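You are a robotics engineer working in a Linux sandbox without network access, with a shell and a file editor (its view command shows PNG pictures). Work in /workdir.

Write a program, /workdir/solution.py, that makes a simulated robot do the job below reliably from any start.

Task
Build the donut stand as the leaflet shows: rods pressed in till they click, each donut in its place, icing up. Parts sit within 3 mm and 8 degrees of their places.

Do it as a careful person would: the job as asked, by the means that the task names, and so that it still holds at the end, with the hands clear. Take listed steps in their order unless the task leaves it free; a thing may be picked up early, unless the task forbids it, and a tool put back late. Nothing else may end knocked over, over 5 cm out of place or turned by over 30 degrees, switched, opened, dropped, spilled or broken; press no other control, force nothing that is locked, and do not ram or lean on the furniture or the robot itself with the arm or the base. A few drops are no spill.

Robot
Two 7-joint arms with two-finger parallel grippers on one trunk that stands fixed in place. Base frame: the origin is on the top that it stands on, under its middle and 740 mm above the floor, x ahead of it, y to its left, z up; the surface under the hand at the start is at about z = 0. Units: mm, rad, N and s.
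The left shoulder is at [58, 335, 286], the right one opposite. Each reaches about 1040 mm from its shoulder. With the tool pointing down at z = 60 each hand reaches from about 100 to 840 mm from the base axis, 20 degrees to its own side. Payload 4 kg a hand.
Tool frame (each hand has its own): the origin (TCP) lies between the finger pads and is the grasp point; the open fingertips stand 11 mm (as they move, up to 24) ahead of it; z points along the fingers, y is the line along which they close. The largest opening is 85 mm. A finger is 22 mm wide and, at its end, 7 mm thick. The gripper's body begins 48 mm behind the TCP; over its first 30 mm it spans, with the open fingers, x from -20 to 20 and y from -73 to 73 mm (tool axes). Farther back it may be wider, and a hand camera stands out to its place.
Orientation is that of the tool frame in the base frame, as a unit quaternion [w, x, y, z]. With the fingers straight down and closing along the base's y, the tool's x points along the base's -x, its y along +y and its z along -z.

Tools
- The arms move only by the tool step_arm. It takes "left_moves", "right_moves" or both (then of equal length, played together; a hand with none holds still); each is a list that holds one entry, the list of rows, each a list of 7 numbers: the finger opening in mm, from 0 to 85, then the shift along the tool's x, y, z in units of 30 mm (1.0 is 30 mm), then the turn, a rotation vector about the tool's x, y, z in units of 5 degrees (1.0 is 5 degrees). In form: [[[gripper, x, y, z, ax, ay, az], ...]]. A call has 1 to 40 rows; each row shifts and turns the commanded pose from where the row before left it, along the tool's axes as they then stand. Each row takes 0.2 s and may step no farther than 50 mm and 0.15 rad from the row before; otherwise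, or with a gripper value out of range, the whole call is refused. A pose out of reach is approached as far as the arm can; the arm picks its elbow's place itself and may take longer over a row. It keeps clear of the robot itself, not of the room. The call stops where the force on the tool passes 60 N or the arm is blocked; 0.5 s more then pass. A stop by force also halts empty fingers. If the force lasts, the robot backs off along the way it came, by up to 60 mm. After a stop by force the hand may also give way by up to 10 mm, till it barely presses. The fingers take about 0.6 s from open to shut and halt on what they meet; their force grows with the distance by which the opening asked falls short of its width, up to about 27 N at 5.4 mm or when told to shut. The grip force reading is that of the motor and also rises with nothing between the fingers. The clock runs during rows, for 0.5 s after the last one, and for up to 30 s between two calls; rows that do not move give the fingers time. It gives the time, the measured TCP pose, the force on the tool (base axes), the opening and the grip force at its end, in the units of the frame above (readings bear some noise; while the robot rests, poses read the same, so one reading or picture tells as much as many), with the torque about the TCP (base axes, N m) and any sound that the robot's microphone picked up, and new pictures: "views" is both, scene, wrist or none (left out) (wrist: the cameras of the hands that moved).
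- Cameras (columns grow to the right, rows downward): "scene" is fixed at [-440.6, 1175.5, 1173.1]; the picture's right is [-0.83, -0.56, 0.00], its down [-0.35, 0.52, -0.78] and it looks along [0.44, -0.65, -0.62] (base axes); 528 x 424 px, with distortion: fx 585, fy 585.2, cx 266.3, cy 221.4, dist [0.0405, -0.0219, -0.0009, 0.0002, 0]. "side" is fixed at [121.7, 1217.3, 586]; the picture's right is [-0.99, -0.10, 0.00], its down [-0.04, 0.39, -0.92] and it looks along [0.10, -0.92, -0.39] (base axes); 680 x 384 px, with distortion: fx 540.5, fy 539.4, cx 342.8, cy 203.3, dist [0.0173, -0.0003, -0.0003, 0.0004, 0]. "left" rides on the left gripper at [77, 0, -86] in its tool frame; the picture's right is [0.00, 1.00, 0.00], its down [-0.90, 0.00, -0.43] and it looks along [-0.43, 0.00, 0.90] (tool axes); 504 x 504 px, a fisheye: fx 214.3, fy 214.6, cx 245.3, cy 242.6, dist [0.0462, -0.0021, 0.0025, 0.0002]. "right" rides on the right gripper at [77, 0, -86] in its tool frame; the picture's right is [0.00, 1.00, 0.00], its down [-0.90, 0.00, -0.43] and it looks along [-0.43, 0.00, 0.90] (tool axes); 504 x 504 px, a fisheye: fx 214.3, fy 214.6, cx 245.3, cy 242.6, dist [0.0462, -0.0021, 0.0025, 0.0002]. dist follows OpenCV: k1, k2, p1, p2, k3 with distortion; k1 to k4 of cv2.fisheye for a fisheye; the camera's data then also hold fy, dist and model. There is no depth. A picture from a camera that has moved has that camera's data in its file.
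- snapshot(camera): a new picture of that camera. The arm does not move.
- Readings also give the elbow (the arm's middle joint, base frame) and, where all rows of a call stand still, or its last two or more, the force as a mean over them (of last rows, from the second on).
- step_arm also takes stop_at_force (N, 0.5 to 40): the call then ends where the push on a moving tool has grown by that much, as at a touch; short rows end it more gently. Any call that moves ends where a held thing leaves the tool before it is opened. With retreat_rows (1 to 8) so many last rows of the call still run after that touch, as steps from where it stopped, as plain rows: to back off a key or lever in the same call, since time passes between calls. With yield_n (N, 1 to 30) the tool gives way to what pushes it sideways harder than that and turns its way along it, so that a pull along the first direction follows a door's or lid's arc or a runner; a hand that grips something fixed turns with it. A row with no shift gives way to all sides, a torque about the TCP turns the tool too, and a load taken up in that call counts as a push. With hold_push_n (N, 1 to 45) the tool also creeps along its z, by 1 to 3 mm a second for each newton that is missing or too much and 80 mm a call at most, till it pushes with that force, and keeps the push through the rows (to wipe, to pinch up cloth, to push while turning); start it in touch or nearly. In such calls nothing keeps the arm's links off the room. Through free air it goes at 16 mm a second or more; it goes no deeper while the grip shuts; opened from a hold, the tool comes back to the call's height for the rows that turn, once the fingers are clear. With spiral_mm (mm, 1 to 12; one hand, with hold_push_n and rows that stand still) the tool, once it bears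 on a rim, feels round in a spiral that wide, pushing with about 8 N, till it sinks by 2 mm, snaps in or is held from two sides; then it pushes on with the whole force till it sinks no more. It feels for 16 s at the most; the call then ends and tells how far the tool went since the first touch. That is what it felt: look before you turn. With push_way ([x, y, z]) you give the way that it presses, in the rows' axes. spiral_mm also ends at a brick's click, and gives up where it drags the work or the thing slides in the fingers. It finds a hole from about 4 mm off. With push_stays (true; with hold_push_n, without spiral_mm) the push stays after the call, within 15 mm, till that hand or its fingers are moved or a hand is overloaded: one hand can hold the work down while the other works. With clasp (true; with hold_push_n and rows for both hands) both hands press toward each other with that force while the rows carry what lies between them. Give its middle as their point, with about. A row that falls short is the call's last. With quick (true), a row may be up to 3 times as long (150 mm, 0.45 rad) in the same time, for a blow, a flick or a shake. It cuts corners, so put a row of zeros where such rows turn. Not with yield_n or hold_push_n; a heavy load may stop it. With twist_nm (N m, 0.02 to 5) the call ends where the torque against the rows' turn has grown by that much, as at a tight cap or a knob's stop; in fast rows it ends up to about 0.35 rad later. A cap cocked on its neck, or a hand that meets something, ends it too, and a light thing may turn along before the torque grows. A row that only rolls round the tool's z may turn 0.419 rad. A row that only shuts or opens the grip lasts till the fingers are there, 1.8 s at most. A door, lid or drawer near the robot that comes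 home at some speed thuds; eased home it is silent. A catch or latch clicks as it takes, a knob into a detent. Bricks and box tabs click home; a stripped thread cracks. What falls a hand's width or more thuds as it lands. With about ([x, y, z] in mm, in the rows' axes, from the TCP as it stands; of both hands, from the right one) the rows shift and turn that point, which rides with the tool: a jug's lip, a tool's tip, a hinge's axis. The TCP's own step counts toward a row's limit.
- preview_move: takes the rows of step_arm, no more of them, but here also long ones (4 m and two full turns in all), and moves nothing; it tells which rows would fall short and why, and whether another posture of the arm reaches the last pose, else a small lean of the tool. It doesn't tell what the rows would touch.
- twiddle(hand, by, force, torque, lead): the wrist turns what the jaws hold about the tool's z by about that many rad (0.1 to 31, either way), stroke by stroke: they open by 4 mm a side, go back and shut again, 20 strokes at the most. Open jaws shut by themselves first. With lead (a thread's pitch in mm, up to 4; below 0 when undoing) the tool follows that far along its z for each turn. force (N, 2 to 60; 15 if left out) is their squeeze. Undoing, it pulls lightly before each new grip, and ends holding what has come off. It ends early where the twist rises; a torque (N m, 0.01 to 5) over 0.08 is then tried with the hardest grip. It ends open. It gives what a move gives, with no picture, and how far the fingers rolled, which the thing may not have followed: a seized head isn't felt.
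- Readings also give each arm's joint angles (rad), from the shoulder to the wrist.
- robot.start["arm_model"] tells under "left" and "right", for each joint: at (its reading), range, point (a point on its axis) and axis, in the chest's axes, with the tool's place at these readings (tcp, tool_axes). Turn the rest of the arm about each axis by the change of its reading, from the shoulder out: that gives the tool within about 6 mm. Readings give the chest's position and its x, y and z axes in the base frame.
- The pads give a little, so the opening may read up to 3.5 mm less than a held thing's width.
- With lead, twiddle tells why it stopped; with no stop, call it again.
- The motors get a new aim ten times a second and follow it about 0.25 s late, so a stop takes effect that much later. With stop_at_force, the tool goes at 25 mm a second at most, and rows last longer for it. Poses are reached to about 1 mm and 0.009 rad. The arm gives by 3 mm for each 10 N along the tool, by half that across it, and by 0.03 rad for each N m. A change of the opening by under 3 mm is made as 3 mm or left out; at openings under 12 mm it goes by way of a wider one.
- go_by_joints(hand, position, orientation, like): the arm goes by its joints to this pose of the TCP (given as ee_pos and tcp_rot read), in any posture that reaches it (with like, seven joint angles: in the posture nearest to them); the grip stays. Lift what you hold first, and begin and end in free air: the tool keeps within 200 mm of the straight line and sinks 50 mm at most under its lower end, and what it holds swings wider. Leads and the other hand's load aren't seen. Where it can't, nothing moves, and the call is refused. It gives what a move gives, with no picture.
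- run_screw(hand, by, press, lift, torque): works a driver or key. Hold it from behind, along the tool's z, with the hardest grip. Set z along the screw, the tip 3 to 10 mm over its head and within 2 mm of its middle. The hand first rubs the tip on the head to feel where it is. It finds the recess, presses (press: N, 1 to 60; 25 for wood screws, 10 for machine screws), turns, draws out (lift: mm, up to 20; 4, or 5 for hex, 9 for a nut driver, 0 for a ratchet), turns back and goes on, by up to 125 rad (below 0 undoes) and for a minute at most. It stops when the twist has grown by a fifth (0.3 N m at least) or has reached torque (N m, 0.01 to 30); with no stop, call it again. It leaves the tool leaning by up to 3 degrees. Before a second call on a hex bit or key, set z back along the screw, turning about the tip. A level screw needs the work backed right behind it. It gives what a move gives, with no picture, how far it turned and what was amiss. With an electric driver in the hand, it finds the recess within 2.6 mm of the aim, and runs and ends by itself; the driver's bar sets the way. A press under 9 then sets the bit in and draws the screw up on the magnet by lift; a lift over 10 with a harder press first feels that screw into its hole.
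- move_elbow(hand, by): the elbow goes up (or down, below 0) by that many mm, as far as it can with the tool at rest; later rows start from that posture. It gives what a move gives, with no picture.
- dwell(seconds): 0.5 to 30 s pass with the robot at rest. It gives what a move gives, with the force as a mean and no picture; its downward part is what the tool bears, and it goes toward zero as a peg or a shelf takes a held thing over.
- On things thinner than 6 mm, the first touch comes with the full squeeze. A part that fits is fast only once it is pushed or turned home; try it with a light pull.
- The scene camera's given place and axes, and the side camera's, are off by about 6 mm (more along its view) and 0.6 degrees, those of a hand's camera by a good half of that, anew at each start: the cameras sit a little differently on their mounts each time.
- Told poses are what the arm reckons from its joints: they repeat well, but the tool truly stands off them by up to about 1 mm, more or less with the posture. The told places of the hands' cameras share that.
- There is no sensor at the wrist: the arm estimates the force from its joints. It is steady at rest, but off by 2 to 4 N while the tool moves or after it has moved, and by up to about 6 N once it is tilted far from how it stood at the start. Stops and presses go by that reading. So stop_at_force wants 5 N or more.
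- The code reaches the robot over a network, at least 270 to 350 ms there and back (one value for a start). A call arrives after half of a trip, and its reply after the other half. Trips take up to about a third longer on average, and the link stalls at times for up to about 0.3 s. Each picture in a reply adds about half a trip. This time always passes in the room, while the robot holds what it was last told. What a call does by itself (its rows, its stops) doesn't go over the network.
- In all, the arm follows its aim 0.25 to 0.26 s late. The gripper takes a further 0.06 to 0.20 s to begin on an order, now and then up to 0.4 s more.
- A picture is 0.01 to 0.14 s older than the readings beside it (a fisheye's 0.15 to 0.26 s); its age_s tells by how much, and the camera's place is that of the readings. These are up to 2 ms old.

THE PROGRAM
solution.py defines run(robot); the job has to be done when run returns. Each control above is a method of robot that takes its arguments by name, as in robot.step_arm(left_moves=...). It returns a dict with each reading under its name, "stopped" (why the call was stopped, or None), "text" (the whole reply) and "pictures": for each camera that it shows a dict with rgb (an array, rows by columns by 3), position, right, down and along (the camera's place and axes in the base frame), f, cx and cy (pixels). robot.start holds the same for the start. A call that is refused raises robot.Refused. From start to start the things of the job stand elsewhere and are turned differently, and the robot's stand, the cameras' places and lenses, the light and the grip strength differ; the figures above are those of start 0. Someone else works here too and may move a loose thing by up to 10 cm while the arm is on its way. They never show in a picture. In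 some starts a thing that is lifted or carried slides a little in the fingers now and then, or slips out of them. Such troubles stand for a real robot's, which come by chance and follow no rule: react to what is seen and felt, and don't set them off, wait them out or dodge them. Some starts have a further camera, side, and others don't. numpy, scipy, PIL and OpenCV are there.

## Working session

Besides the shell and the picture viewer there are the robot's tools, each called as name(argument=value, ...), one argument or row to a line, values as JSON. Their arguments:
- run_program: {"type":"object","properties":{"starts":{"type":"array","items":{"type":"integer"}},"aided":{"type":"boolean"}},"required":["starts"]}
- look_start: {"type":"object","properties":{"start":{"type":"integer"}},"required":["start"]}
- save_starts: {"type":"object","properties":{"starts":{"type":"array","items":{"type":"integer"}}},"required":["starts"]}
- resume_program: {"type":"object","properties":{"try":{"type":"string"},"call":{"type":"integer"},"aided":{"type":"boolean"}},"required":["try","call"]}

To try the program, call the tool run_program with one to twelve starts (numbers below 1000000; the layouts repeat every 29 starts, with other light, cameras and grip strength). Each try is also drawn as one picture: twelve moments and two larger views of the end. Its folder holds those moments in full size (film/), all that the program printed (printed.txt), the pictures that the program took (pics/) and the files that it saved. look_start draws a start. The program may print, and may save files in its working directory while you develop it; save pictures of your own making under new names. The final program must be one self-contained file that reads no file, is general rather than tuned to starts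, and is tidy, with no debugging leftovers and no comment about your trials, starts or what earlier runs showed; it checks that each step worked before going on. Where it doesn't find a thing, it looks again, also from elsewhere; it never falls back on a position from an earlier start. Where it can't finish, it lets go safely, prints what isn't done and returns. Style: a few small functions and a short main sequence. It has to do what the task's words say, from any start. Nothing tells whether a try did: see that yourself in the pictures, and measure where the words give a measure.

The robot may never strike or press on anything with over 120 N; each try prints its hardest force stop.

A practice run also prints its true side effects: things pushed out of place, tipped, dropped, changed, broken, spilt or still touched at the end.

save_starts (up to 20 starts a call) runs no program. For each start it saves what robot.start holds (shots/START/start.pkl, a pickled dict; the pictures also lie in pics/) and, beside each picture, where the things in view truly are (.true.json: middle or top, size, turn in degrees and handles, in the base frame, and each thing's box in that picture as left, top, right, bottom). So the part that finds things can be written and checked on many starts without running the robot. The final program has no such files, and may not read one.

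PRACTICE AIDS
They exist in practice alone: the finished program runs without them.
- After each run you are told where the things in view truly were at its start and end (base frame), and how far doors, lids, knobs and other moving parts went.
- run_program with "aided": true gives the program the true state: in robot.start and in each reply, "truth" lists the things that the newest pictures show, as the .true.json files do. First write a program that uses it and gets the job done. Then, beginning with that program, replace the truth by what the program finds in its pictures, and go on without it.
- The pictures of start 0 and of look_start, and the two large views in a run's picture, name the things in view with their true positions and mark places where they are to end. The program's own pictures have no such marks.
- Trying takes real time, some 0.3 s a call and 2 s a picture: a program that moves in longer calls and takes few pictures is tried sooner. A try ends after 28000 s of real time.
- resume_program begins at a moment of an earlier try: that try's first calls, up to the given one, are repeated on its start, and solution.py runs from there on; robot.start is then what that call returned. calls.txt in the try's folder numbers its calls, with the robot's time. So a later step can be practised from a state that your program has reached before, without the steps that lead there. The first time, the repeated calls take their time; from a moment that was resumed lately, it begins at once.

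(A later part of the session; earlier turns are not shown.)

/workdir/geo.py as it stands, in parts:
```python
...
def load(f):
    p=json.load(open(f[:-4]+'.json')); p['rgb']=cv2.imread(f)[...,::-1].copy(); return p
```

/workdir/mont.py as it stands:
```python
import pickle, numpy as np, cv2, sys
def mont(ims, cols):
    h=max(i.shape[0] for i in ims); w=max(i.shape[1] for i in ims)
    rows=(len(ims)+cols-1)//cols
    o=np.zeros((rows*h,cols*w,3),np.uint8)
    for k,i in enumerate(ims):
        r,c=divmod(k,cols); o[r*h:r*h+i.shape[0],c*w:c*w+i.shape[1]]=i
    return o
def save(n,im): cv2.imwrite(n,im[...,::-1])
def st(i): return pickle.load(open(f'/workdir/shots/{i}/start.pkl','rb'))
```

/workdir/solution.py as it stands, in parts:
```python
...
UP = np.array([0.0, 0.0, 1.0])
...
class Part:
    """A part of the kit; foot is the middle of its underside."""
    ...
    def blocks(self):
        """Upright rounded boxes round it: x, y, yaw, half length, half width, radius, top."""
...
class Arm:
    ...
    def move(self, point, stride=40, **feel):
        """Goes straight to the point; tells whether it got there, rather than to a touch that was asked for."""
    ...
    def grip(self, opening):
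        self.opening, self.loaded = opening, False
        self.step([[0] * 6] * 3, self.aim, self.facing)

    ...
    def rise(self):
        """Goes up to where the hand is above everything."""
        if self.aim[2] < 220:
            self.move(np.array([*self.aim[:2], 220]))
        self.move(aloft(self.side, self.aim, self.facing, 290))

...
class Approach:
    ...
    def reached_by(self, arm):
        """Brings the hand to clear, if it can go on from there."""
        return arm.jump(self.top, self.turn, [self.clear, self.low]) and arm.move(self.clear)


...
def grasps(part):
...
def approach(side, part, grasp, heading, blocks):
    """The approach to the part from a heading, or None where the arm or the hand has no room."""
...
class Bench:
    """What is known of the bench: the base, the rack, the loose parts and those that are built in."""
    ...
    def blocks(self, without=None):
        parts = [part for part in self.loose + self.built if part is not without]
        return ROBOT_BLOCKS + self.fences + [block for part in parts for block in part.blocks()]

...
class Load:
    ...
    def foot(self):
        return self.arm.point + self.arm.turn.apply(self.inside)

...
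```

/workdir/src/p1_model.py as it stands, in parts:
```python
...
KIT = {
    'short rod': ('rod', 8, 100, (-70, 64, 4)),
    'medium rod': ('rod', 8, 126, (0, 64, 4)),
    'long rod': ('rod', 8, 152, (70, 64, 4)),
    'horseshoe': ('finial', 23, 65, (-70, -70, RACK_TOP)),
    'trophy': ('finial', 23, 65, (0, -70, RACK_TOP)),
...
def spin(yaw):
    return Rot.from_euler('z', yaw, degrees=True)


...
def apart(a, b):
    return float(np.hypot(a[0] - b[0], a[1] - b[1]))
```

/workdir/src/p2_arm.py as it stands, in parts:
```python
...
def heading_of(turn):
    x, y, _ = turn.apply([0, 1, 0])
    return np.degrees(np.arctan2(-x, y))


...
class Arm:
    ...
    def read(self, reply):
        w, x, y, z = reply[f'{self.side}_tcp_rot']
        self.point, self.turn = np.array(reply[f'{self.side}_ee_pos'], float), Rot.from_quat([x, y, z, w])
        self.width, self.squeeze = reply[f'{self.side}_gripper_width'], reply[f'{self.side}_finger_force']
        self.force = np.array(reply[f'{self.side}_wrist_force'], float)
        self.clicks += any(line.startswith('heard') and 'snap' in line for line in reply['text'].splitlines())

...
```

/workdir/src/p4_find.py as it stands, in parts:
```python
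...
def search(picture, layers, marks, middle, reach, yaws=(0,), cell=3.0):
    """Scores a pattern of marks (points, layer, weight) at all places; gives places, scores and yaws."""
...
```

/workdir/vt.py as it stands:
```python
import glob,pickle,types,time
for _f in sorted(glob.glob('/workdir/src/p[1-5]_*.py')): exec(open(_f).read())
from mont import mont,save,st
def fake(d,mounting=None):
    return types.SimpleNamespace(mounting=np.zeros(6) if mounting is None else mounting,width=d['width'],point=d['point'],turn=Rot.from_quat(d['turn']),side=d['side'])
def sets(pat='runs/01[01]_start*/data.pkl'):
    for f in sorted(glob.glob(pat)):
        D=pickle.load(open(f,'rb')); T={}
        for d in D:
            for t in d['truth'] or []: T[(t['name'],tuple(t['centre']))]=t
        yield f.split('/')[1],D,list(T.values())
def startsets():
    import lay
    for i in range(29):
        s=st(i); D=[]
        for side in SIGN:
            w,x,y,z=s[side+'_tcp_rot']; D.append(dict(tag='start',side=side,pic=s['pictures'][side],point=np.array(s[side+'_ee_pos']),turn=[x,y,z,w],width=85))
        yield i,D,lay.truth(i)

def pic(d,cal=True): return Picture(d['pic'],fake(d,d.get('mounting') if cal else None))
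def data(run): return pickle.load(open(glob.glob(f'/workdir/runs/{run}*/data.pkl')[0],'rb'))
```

```bash
cd /workdir; cat > dg.py <<'E'
import re,glob,sys
for f in sorted(glob.glob(f'/workdir/runs/{sys.argv[1]}/log.txt')):
    L=open(f).read().split('\n'); cur=None; out=[]; mx=max([float(l.split()[4]) for l in L if ' grip ' in l]+[0]); print(f.split('/')[3],mx)
    for l in L+[' STEP ']:
        if ' take ' in l or ' STEP ' in l:
            if cur and out: print('  ',cur,' '.join(out[:int(sys.argv[2])]))
            cur=l.split()[3][:4]+l.split()[4][0] if ' take ' in l and l.split()[3] in('strawberry','vanilla','chocolate') else None; out=[]
        m=re.search(r' w ([\d.]+) ([\d.]+)(.*)',l)
        if m and cur and float(m[1])<54: out.append((f"{float(m[1]):.1f}/" if not out or m[1]!=w else '')+f"{float(m[2]):.1f}"+('!' if 'left the tool' in l else '')); w=m[1]
        if 'TROUBLE' in l and cur: out.append('TR')
E
python3 dg.py '023_start1[0135]' 11
```

```text
023_start10 37.0
   strar 47.6/1.9 2.4 47.2/2.0 1.3 1.8 47.6/1.9 2.1 1.5 47.2/2.3 47.6/2.1 47.2/1.9
   chocr TR
   chocl 48.0/1.9 1.5 1.3 1.6 1.6 1.5 1.5 1.8 1.5 1.8 1.6
   vanil 47.6/1.9 2.3 2.5 1.9 2.1 2.6 1.9 2.4 2.4 2.2 2.4
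   vanil 48.0/2.1 2.4 1.5 1.6 1.7 1.9 1.9 1.4 2.2 1.9 1.0
   stral 47.6/2.2 2.4 2.3 2.0 1.5 1.8 2.2 2.0 2.1 2.1 1.9
   chocl 50.0/0.1! 47.6/2.5 47.2/1.7 1.6 47.6/1.1 47.2/1.7 1.4 47.6/1.8 1.7 1.6 1.9
   chocl 48.0/1.6 1.8 46.8/0.2! 0.0 0.2 0.1 TR 0.2 0.1 0.2 0.1
   chocl 47.2/2.2 2.0 1.5 1.3 1.7 1.7 1.5 2.2 1.2 1.7 1.7
   vanil 47.6/1.4 2.0 1.2 1.0 0.7 1.2 1.6 1.7 0.7 1.3 1.5
   stral 47.6/1.6! 47.2/1.9 1.3 0.9 0.9 1.1 1.5 0.8 1.4 1.2 1.0
023_start11 22.0
   strar 50.4/0.9! 48.1/4.9 47.7/1.8 46.7/0.1 0.1 0.1 0.1 TR 0.0 0.0 0.0
   stral 48.8/6.1! 47.1/2.8 2.1 1.8 2.1 2.4 2.5 2.3 2.5 2.0 2.7
   chocl 48.1/2.4 1.9 47.7/1.5 1.7 1.5 1.7 2.0 2.0 1.8 1.5 1.5
   vanil 48.5/1.8! 1.7 1.8 1.7 2.0 2.0 1.2 1.8 1.3 1.3 2.0
   vanil 46.4/3.7 3.7 46.0/3.2 3.9 3.7 3.8 3.5 3.7 3.7 4.0 4.0
   stral 48.1/2.1 1.9 47.7/1.9 1.4 1.1 1.8 2.0 1.9 1.2 1.9 1.4
   chocl 45.6/4.0 3.7 3.1 3.3 2.4 3.3 3.2 2.9 3.6 3.2 2.3
   chocl 46.4/4.1 3.8 3.1 3.1 3.6 3.2 3.7 4.1 3.2 2.9 3.4
   vanil TR 46.7/0.2 0.1 0.0
   vanil 48.5/2.4! 45.2/16.0 47.1/0.0 0.1 0.1 0.1 TR 0.2 0.0 0.2 46.7/0.1
   vanil 48.5/3.1! 47.7/1.4 0.3 1.5 1.0 1.3 0.6 0.9 1.1 1.4 1.0
023_start13 34.9
   strar 47.5/2.0 2.6 1.9 2.2 1.4 1.9 1.8 1.6 1.9 2.5 1.6
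   chocr 45.6/4.2 4.5 4.8 4.8 3.9 4.1 4.0 4.3 3.8 4.3 4.4
   vanir 46.0/3.6 3.6 3.5 3.4 3.4 3.4 3.1 3.8 3.4 2.7 3.4
   vanir 47.5/1.8! 47.2/1.2 1.6 1.0 0.2 0.5 0.7 TR 0.3 0.9 0.9
   vanir 47.5/1.6! 1.4 1.2 0.9 0.6 0.8 0.8 TR 1.1 1.0 1.3
023_start15 36.2
   strar 46.7/20.7 47.7/1.3 0.4 1.3 0.5 0.3 0.6 0.9 TR 0.5 0.3
   stral 48.0/2.2 2.0 2.5 1.7 1.8 1.9 2.1 2.0 1.9 1.7 1.8
   chocl 47.7/1.3 2.1 47.4/1.3 1.4 1.7 1.9! 1.0 1.8 1.5 1.1 1.8
   vanil 48.0/1.9 2.0 1.5 1.9 2.0 2.3 1.8 2.3 2.1 2.0 1.5
   vanil 47.7/2.5 2.5 2.1 2.4 1.4 2.6 2.4 1.8 2.1 1.8 1.8
   stral 48.0/2.4 2.5 2.0 47.7/1.8 2.1 2.0 1.9 1.9 2.0 2.0 1.9
   chocr 48.0/2.3 2.5 1.6 1.6 2.2 2.3 1.9 2.2 2.4 2.2 1.5
   chocr 47.4/1.9 2.1 1.4 1.3 1.8 1.8 1.6 1.0 0.8 1.5 0.9
   vanir 48.0/2.3 2.5 47.7/2.0 1.7 48.0/2.3 47.7/2.1 1.7 1.8 2.1 1.9 2.2
   strar 47.4/2.1 47.7/1.9 47.4/1.3 2.1 1.4 1.9 0.9 1.2 1.0 1.3 1.4
```

```bash
cd /workdir && cat > dg2.py <<'E'
from vt import *
import re,sys
rows=[]
for f in sorted(glob.glob('/workdir/runs/02[03]_start*/log.txt')):
    D=pickle.load(open(f.replace('log.txt','data.pkl'),'rb')); L=open(f).read().split('\n')
    for i,l in enumerate(L):
        t=l.split()
        if len(t)>4 and t[2]=='grip' and 40<float(t[3])<52.5 and float(t[4])<21:
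            n=int(t[0][1:]); d=[d for d in D if d['n']<n][-1]
            if KIT[d['step'][0]][0]!='donut': continue
            pre=[x for x in L[i-4:i] if ' . ' in x]; P=np.array([float(v) for v in pre[-1].split()[5:8]])
            T=min([t for t in d['truth'] if 'donut' in t['name']],key=lambda t:apart(t['centre'],P))
            h=heading_of(Rot.from_quat(d['turn'])); off=spin(-h).apply(np.array(T['centre'])-P)
            ex=any('left the tool' in x for x in pre[-3:])
            F=[float(m[2]) for x in L[i+1:i+12] if (m:=re.search(r' w ([\d.]+) ([\d.]+)',x))][:7]; W=[float(m[1]) for x in L[i+1:i+12] if (m:=re.search(r' w ([\d.]+) ([\d.]+)',x))][:7]
            rows.append((f.split('/')[3][:3],(T['yaw']-h+18)%36-18,off[0],off[1],ex,np.median(W),np.median(F),d['step'][0][:4],f.split('/')[3][4:]))
for b in('020','023'):
    R=[r for r in rows if r[0]==b]; print(b,len(R))
    for lo,hi in((0,3),(3,6),(6,9),(9,12),(12,15),(15,19)):
        S=[r for r in R if lo<=abs(r[1])<hi]; print('  angle',lo,hi,len(S),'!',sum(r[4] for r in S),'free width',np.sort([round(r[5]+r[6]/0.8,1) for r in S]).tolist())
    for lo,hi in((0,.5),(.5,1),(1,1.5),(1.5,9)):
        S=[r for r in R if lo<=abs(r[3])<hi]; print('  lateral',lo,hi,len(S),'!',sum(r[4] for r in S))
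E
python3 dg2.py; grep -B4 -A3 'grip 45.20\|grip 46.70 20' runs/023_start1[15]/log.txt | cut -d/ -f3 | cut -c9-190 | sed 's/\(-\?[0-9]\.[0-9] \)\{7\}e[0-9]*//'
```

```text
020 46
  angle 0 3 4 ! 1 free width [49.1, 49.3, 51.1, 51.2]
  angle 3 6 8 ! 4 free width [50.0, 50.3, 50.5, 50.5, 50.6, 50.9, 51.0, 60.9]
  angle 6 9 9 ! 4 free width [50.0, 50.5, 50.7, 50.8, 50.8, 51.0, 51.0, 51.1, 51.3]
  angle 9 12 10 ! 3 free width [50.5, 50.8, 50.8, 51.0, 51.2, 51.2, 51.4, 51.5, 51.6, 51.7]
  angle 12 15 7 ! 3 free width [49.0, 50.5, 50.7, 51.1, 51.7, 51.8, 52.0]
  angle 15 19 8 ! 2 free width [49.3, 51.5, 51.8, 51.8, 52.0, 52.0, 52.1, 52.1]
  lateral 0 0.5 17 ! 6
  lateral 0.5 1 15 ! 4
  lateral 1 1.5 8 ! 3
  lateral 1.5 9 6 ! 4
023 78
  angle 0 3 11 ! 4 free width [49.0, 49.0, 49.1, 49.1, 49.2, 49.2, 49.3, 49.4, 49.4, 49.5, 49.8]
  angle 3 6 10 ! 2 free width [48.1, 49.1, 49.3, 49.5, 49.5, 49.7, 49.8, 50.0, 50.4, 50.6]
  angle 6 9 16 ! 6 free width [47.0, 48.3, 48.6, 48.7, 48.9, 49.0, 49.1, 49.6, 49.8, 49.8, 49.8, 50.0, 50.2, 50.3, 50.6, 50.8]
  angle 9 12 12 ! 2 free width [46.8, 49.9, 50.0, 50.1, 50.1, 50.1, 50.2, 50.4, 50.4, 50.7, 51.1, 51.4]
  angle 12 15 12 ! 2 free width [50.4, 50.5, 50.5, 50.6, 50.8, 50.8, 50.8, 50.8, 51.1, 51.2, 51.6, 51.6]
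  angle 15 19 17 ! 4 free width [47.2, 48.6, 49.9, 50.0, 50.1, 50.2, 50.3, 50.4, 50.4, 50.5, 50.6, 50.7, 50.8, 50.9, 51.0, 51.1, 51.2]
  lateral 0 0.5 42 ! 10
  lateral 0.5 1 20 ! 6
  lateral 1 1.5 12 ! 1
  lateral 1.5 9 4 ! 3
#550 t1081 ring 0.64 [-1.50 1.50 0.00] [0.08 0.11 2.42] 0.65
#551 t1083  . step l 373.5 210.0 33.4 F 1.4 -2.5 0.1 w 55.30 0.00  
#552 t1085  . step l 373.1 209.4 33.0 F 0.5 -1.5 0.3 w 48.50 2.40  stopped in row 3 (left hand): the held thing left the tool
#553 t1087  . dwel l 373.2 209.5 33.7 F 0.4 -1.5 0.6 w 45.20 16.00  
#553 t1087 grip 45.20 16.00 [-1.07 -0.27 0.96]
#554 t1089  . step l 374.8 210.0 57.8 F 0.7 0.4 -0.8 w 47.10 0.00  
#555 t1090  . dwel l 374.8 209.9 57.7 F 0.7 0.4 -0.8 w 47.10 0.10  
#556 t1092  . dwel l 374.8 209.9 57.7 F 0.7 0.4 -0.8 w 47.10 0.10  
```

```bash
cd /workdir && cat src/p[1-8]*.py > solution.py && cat >> solution.py <<'E'
def note(*a): pass
def run(robot):
    import pickle
    b=Bench(robot); T=[t for t in robot.start['truth'] if 'donut' in t['name']]
    b.loose=[Part(t['name'].split()[0],np.array([*t['centre'][:2],5.0])) for t in T]
    V=[[[47]*3],[[55]*3,[47]*3],[[53]*3,[50]*3,[47]*3],[[54]*3,[51]*3,[48]*3,[45]*3],[[56,53,50,47,47,47]],[[56,55,54,53,52,51,50,49,48,47,47,47]],
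       [[52]*3,[49]*3,[46]*3],[[55]*3,[50]*6,[47]*3],[[54]*3,[50]*3,[46]*3]]
    arm=b.arms['left']; arm.rise(); out=open('exp.txt','w')
    for part,v in zip(b.loose,V):
        g=grasps(part)[0]; way=min(filter(None,(approach('left',part,g,h,b.blocks(part)) for h in g.headings)),key=lambda w:w.cost)
        arm.grip(67); way.reached_by(arm); arm.move(way.low+40*UP); arm.move(way.low,10)
        print(part.name,part.foot[:2],v,file=out)
        for k in range(12):
            s=''
            for rows in v+[[v[-1][-1]]]*2:
                r=robot.step_arm(left_moves=[[[o,0,0,0,0,0,0] for o in rows]])
                s+=f"{r['left_gripper_width']}/{r['left_finger_force']}"+('! ' if r['stopped'] else ' ')
            print('   ',s,file=out,flush=True)
            arm.read(r); arm.aim,arm.facing=arm.point,arm.turn; arm.grip(62)
        arm.move(way.clear); arm.move(way.top)
E
cat > ex.py <<'E'
import sys,glob,numpy as np
f=sorted(glob.glob('/workdir/runs/*/exp.txt'))[-int(sys.argv[1]) if len(sys.argv)>1 else -1]; print(f)
G=[]
for l in open(f):
    if l[0]!=' ': G.append([l.strip(),[]])
    else: G[-1][1].append(l.split())
for h,R in G:
    print(h); F=lambda x:float(x.strip('!').split('/')[1]); W=lambda x:float(x.split('/')[0])
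    print('   !',''.join('!' if any('!' in x for x in r) else '.' for r in R),'max',max(F(x) for r in R for x in r),'end',' '.join(f"{W(r[-1]):.0f}/{(F(r[-1])+F(r[-2]))/2:.1f}" for r in R))
E
```

```text
(no output)
```

run_program(
  starts=[10],
  aided=true,
)

```text
start 10: the program ran to its end; ended at 1035 s after 649 calls; force stops 0; side effects: ds vanilla0 broken; picture: runs/024_start10/film.png
truly, at the start (base frame, mm): marble base middle [258.0, 35.0, 12.0], turned -67.0 degrees; oak disc middle [290.0, -206.0, 26.0], turned -68.0 degrees; strawberry ring donut middle [304.0, 426.0, 18.0], turned -131.0 degrees; vanilla ring donut middle [382.0, 423.0, 18.0], turned -84.0 degrees; chocolate ring donut middle [225.0, 428.0, 18.0], turned -37.0 degrees; horseshoe finial middle [227.0, -236.0, 52.0], turned -68.0 degrees; oak disc middle [318.0, -275.0, 26.0], turned -68.0 degrees; chocolate ring donut middle [222.0, 349.0, 18.0], turned 151.0 degrees; strawberry ring donut middle [301.0, 347.0, 18.0], turned -162.0 degrees; vanilla ring donut middle [380.0, 344.0, 18.0], turned -115.0 degrees; strawberry ring donut middle [299.0, 268.0, 18.0], turned -68.0 degrees; trophy finial middle [253.0, -301.0, 51.0], turned -68.0 degrees; oak disc middle [346.0, -345.0, 26.0], turned -68.0 degrees; vanilla ring donut middle [378.0, 266.0, 18.0], turned 120.0 degrees; chocolate ring donut middle [220.0, 270.0, 18.0], turned 167.0 degrees; rose finial middle [279.0, -366.0, 51.0], turned -68.0 degrees
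truly, at the end (base frame, mm): marble base middle [258.0, 35.0, 12.0], turned -67.0 degrees; oak disc middle [290.0, -206.0, 26.0], turned -68.0 degrees; strawberry ring donut middle [303.0, 422.0, 18.0], turned -136.0 degrees; vanilla ring donut middle [381.0, 419.0, 18.0], turned -88.0 degrees; chocolate ring donut middle [224.0, 422.0, 18.0], turned -28.0 degrees; horseshoe finial middle [227.0, -236.0, 52.0], turned -68.0 degrees; oak disc middle [318.0, -275.0, 26.0], turned -68.0 degrees; chocolate ring donut middle [217.0, 353.0, 18.0], turned 140.0 degrees; strawberry ring donut middle [299.0, 343.0, 18.0], turned -156.0 degrees; vanilla ring donut middle [376.0, 348.0, 18.0], turned -115.0 degrees; strawberry ring donut middle [298.0, 273.0, 18.0], turned -80.0 degrees; trophy finial middle [253.0, -301.0, 51.0], turned -68.0 degrees; oak disc middle [346.0, -345.0, 26.0], turned -68.0 degrees; vanilla ring donut middle [377.0, 266.0, 18.0], turned 120.0 degrees; chocolate ring donut middle [217.0, 274.0, 18.0], turned 156.0 degrees; rose finial middle [279.0, -366.0, 51.0], turned -68.0 degrees
```

```bash
cd /workdir && python3 ex.py && sed -n '1,8p;14,26p' runs/024_start10/exp.txt
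```

```text
/workdir/runs/024_start10/exp.txt
strawberry [304. 426.] [[47, 47, 47]]
   ! ......!..... max 2.0 end 48/1.6 47/1.4 48/1.5 47/1.9 48/1.4 48/1.8 47/1.5 48/1.8 46/1.8 48/1.9 48/1.6 48/1.2
vanilla [382. 423.] [[55, 55, 55], [47, 47, 47]]
   ! .!.......!.. max 3.2 end 48/2.5 48/2.1 48/2.4 48/1.9 48/2.2 48/2.9 48/2.0 48/2.6 47/3.0 47/1.4 48/0.8 46/1.8
chocolate [225. 428.] [[53, 53, 53], [50, 50, 50], [47, 47, 47]]
   ! ..!..!!!..!! max 4.2 end 47/2.2 48/2.0 47/2.0 48/2.0 48/1.2 47/2.0 48/1.6 48/1.6 47/1.8 48/1.2 47/1.4 48/1.4
chocolate [222. 349.] [[54, 54, 54], [51, 51, 51], [48, 48, 48], [45, 45, 45]]
   ! ..!...!..... max 3.6 end 46/3.2 46/2.8 46/2.5 46/3.0 46/2.9 46/3.0 46/2.4 46/1.8 45/2.1 46/2.3 45/2.3 45/2.1
strawberry [301. 347.] [[56, 53, 50, 47, 47, 47]]
   ! ............ max 2.7 end 48/1.9 47/1.5 47/2.0 47/1.9 48/0.8 48/1.9 48/1.7 48/1.7 48/1.8 48/1.9 48/1.7 48/2.0
vanilla [380. 344.] [[56, 55, 54, 53, 52, 51, 50, 49, 48, 47, 47, 47]]
   ! !!!.!.....!. max 8.3 end 48/0.9 48/1.5 49/4.2 47/1.8 47/1.3 47/1.7 47/1.6 47/1.2 48/1.6 47/1.4 47/1.2 48/1.5
strawberry [299. 268.] [[52, 52, 52], [49, 49, 49], [46, 46, 46]]
   ! !!.......... max 8.3 end 46/2.9 46/2.8 47/2.4 47/2.0 46/2.5 47/2.5 47/2.2 46/2.7 46/2.1 47/1.7 47/1.8 46/1.5
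vanilla [378. 266.] [[55, 55, 55], [50, 50, 50, 50, 50, 50], [47, 47, 47]]
   ! ............ max 2.8 end 47/1.6 48/1.4 48/1.2 47/1.5 47/2.0 47/2.1 47/1.8 48/1.4 48/1.9 47/2.2 47/1.9 47/1.5
chocolate [220. 270.] [[54, 54, 54], [50, 50, 50], [46, 46, 46]]
   ! ....!.!..... max 3.3 end 46/2.9 46/3.0 46/2.5 46/3.1 46/2.7 46/2.3 46/2.7 46/2.1 46/1.4 46/1.9 46/2.0 46/2.1
strawberry [304. 426.] [[47, 47, 47]]
    48.0/2.0 48.0/1.4 48.0/1.9 
    47.2/0.9 47.2/1.4 47.2/1.4 
    47.6/1.3 47.6/1.5 47.6/1.5 
    47.2/1.5 47.2/1.9 47.2/1.8 
    47.6/1.6 47.6/1.2 47.6/1.6 
    47.2/1.6 47.2/1.9 47.6/1.6 
    47.2/1.8! 47.2/1.7 47.2/1.4 
vanilla [382. 423.] [[55, 55, 55], [47, 47, 47]]
    54.8/0.0 47.6/2.6 47.6/2.6 47.6/2.3 
    55.5/0.1 48.0/2.3! 48.0/2.4 48.0/1.9 
    55.5/0.1 47.6/2.6 47.6/2.4 47.6/2.4 
    55.2/0.1 48.0/1.8 48.0/1.9 48.0/1.8 
    54.8/0.1 48.0/2.7 48.0/2.6 48.0/1.8 
    55.5/0.1 47.6/2.1 47.6/3.1 47.6/2.7 
    55.2/0.2 48.0/1.9 48.0/2.2 48.0/1.8 
    54.8/0.0 47.6/2.6 48.0/2.8 48.0/2.4 
    55.5/0.1 46.8/3.1 46.8/2.9 46.8/3.2 
    55.5/0.0 48.8/0.0 48.0/2.2! 47.2/0.6 
    55.2/0.1 47.6/1.2 47.6/0.3 47.6/1.4 
    55.5/0.1 46.0/1.7 46.0/1.5 46.0/2.0 
```

```bash
cd /workdir; awk 'NR>=27' runs/024_start10/exp.txt | grep '!\|\['
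```

```text
chocolate [225. 428.] [[53, 53, 53], [50, 50, 50], [47, 47, 47]]
    53.6/0.0 50.8/0.5! 47.2/2.2 47.2/1.8 47.2/2.1 
    53.2/0.0 50.0/0.0! 46.8/1.6 47.2/2.6 47.2/1.5 
    53.2/0.1 50.8/2.1 48.0/1.9! 48.0/1.8 47.6/1.4 
    53.6/0.0 50.4/0.0 48.4/1.3! 48.0/1.3 48.0/1.9 
    53.6/0.1 50.4/0.0 48.0/4.2! 47.6/1.7 47.2/1.2 
    53.6/0.1 50.4/0.0 48.4/4.2! 47.6/1.6 47.6/1.1 
chocolate [222. 349.] [[54, 54, 54], [51, 51, 51], [48, 48, 48], [45, 45, 45]]
    54.0/0.1 51.6/0.6 48.4/1.7! 46.0/3.2 46.0/2.4 46.0/2.5 
    54.5/0.1 49.6/1.8 48.8/1.6! 45.6/2.8 45.6/2.5 45.6/2.3 
strawberry [301. 347.] [[56, 53, 50, 47, 47, 47]]
vanilla [380. 344.] [[56, 55, 54, 53, 52, 51, 50, 49, 48, 47, 47, 47]]
    48.0/2.3! 47.6/1.0 47.6/0.8 
    48.4/1.6! 47.6/1.8 47.6/1.1 
    49.6/8.3! 47.6/1.3 49.2/7.1 
    47.2/1.3! 47.2/1.1 47.2/1.5 
    47.2/2.0! 47.2/1.7 47.2/0.8 
strawberry [299. 268.] [[52, 52, 52], [49, 49, 49], [46, 46, 46]]
    50.8/1.2 51.6/8.3! 46.4/2.9 46.4/2.7 46.4/3.0 
    53.6/0.1! 48.8/2.0 46.4/2.5 46.4/2.5 46.4/3.0 
vanilla [378. 266.] [[55, 55, 55], [50, 50, 50, 50, 50, 50], [47, 47, 47]]
chocolate [220. 270.] [[54, 54, 54], [50, 50, 50], [46, 46, 46]]
    54.5/0.0 51.1/1.6! 46.4/2.4 46.4/2.4 46.4/3.0 
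    54.5/0.0 51.1/3.3! 46.0/2.5 46.0/2.4 46.0/3.0 
```

```bash
cd /workdir && cat src/p[1-8]*.py > solution.py && cat >> solution.py <<'E'
def note(*a): pass
def run(robot):
    b=Bench(robot); T=[t for t in robot.start['truth'] if 'donut' in t['name']]
    b.loose=[Part(t['name'].split()[0],np.array([*t['centre'][:2],5.0])) for t in T]
    V={'A':([56,53,50,47,47,47],0),'B':([56,53,50,47,44,44,44],0),'C':([47]*3,0),'D':([44]*3,0),'E':([54,49,44,44,44],0),'F':([59,56,53,50,47,44,44,44],1),'G':([45]*5,1)}
    arm=b.arms['left']; arm.rise(); out=open('exp.txt','w')
    for part in b.loose:
        g=grasps(part)[0]; way=min(filter(None,(approach('left',part,g,h,b.blocks(part)) for h in g.headings)),key=lambda w:w.cost)
        arm.grip(67); way.reached_by(arm); arm.move(way.low+40*UP); arm.move(way.low,10)
        print(part.name,part.foot[:2],file=out)
        for k in range(4):
          for name,(v,wig) in V.items():
            s=name+' '
            for rows,w in ((v,wig),([v[-1]],0),([v[-1]],0)):
                r=robot.step_arm(left_moves=[[[o,0.003*w*(-1)**i,0,0,0,0,0] for i,o in enumerate(rows)]])
                s+=f"{r['left_gripper_width']}/{r['left_finger_force']}"+('! ' if r['stopped'] else ' ')
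                if r['stopped']: arm.read(r); arm.aim,arm.facing=arm.point,arm.turn
            print('   ',s,file=out,flush=True)
            arm.opening=63; arm.move(way.low)
        arm.move(way.clear); arm.move(way.top)
E
cat > ex.py <<'E'
import sys,glob,collections,numpy as np
G=collections.defaultdict(list)
for f in sorted(glob.glob(f'/workdir/runs/{sys.argv[1]}*/exp.txt')):
    for l in open(f):
        if l[0]!=' ': d=l.strip()[:4]+l.split('[')[1][:3]
        else: G[l.split()[0]].append((d,l.split()[1:]))
F=lambda x:float(x.strip('!').split('/')[1]); W=lambda x:float(x.split('/')[0])
for k,R in G.items():
    print(k,len(R),'!',sum(any('!' in x for x in r) for _,r in R),'end F',np.percentile([F(r[-1]) for _,r in R],[0,10,50,90,100]).round(1))
    for d,r in R:
        if any('!' in x for x in r) or np.ptp([F(x) for x in r])>1.8: print('     ',d,*r)
E
```

```text
(no output)
```

run_program(
  starts=[10],
  aided=true,
)

```text
start 10: the program ran to its end; ended at 1602 s after 1081 calls; force stops 0; side effects: ds vanilla1 broken; ds vanilla2 broken; ds chocolate2 broken; picture: runs/025_start10/film.png
truly, at the start (base frame, mm): marble base middle [258.0, 35.0, 12.0], turned -67.0 degrees; oak disc middle [290.0, -206.0, 26.0], turned -68.0 degrees; strawberry ring donut middle [304.0, 426.0, 18.0], turned -131.0 degrees; vanilla ring donut middle [382.0, 423.0, 18.0], turned -84.0 degrees; chocolate ring donut middle [225.0, 428.0, 18.0], turned -37.0 degrees; horseshoe finial middle [227.0, -236.0, 52.0], turned -68.0 degrees; oak disc middle [318.0, -275.0, 26.0], turned -68.0 degrees; chocolate ring donut middle [222.0, 349.0, 18.0], turned 151.0 degrees; strawberry ring donut middle [301.0, 347.0, 18.0], turned -162.0 degrees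; vanilla ring donut middle [380.0, 344.0, 18.0], turned -115.0 degrees; strawberry ring donut middle [299.0, 268.0, 18.0], turned -68.0 degrees; trophy finial middle [253.0, -301.0, 51.0], turned -68.0 degrees; oak disc middle [346.0, -345.0, 26.0], turned -68.0 degrees; vanilla ring donut middle [378.0, 266.0, 18.0], turned 120.0 degrees; chocolate ring donut middle [220.0, 270.0, 18.0], turned 167.0 degrees; rose finial middle [279.0, -366.0, 51.0], turned -68.0 degrees
truly, at the end (base frame, mm): marble base middle [258.0, 35.0, 12.0], turned -67.0 degrees; oak disc middle [290.0, -206.0, 26.0], turned -68.0 degrees; strawberry ring donut middle [302.0, 413.0, 18.0], turned -136.0 degrees; vanilla ring donut middle [380.0, 412.0, 18.0], turned -99.0 degrees; chocolate ring donut middle [222.0, 413.0, 18.0], turned -28.0 degrees; horseshoe finial middle [227.0, -236.0, 52.0], turned -68.0 degrees; oak disc middle [318.0, -275.0, 26.0], turned -68.0 degrees; chocolate ring donut middle [207.0, 361.0, 18.0], turned 140.0 degrees; strawberry ring donut middle [296.0, 339.0, 18.0], turned -156.0 degrees; vanilla ring donut middle [374.0, 354.0, 18.0], turned -117.0 degrees; strawberry ring donut middle [297.0, 282.0, 18.0], turned -80.0 degrees; trophy finial middle [253.0, -301.0, 51.0], turned -68.0 degrees; oak disc middle [346.0, -345.0, 26.0], turned -68.0 degrees; vanilla ring donut middle [376.0, 269.0, 18.0], turned 120.0 degrees; chocolate ring donut middle [217.0, 276.0, 18.0], turned 156.0 degrees; rose finial middle [279.0, -366.0, 51.0], turned -68.0 degrees
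```

```bash
cd /workdir && python3 ex.py 025
```

```text
A 36 ! 1 end F [0.6 1.  1.7 2.3 3. ]
      stra301 48.0/2.6! 47.6/1.7 47.6/1.1
B 36 ! 0 end F [0.9 1.6 2.6 4.  4.7]
C 36 ! 8 end F [0.8 1.1 1.4 2.  2.3]
      vani382 48.8/1.5! 51.1/2.4 47.2/1.3
      vani382 48.4/2.9! 44.4/2.5 44.4/2.0
      choc225 47.2/1.5! 47.2/0.6 47.2/1.7
      choc225 47.2/2.0! 47.2/1.7 47.2/1.4
      choc222 48.4/3.6! 47.6/1.8 47.6/1.4
      stra301 48.4/0.5! 48.0/1.4 48.0/1.6
      stra299 47.2/1.8! 47.2/1.6 47.2/2.0
      vani378 47.6/1.6! 47.2/1.2 47.2/1.7
D 36 ! 2 end F [1.3 1.6 2.2 3.  3.8]
      vani382 44.4/2.2! 44.4/1.2 44.4/1.3
      choc222 47.2/10.6! 44.8/2.2 44.8/2.5
      vani380 54.0/0.0 44.4/2.2 44.4/2.0
E 36 ! 2 end F [0.6 1.5 2.7 3.4 4.5]
      choc220 45.2/1.1! 45.2/1.4 45.2/0.6
      choc220 47.2/0.0! 44.4/1.7 44.8/1.9
F 36 ! 0 end F [1.2 1.5 2.4 3.1 3.9]
G 36 ! 11 end F [0.8 1.2 1.8 2.2 2.6]
      stra304 45.6/2.5! 45.6/1.6 45.6/2.0
      vani382 46.0/1.8! 46.0/1.8 46.0/1.5
      vani382 46.4/0.1! 45.2/1.3 45.6/1.2
      choc222 46.0/2.5! 45.6/1.5 46.0/1.5
      stra301 45.6/1.8! 45.6/1.6 45.6/0.8
      stra301 46.0/2.1! 45.6/1.5 45.6/2.4
      vani380 45.6/2.3! 45.6/1.5 45.6/1.5
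      stra299 45.6/2.2! 45.6/1.8 45.2/1.7
      vani378 46.4/0.2! 45.6/1.3! 45.2/1.0
      choc220 46.0/1.6! 45.6/1.5 45.6/1.4
      choc220 45.6/1.9! 45.2/1.9 45.2/1.3
```

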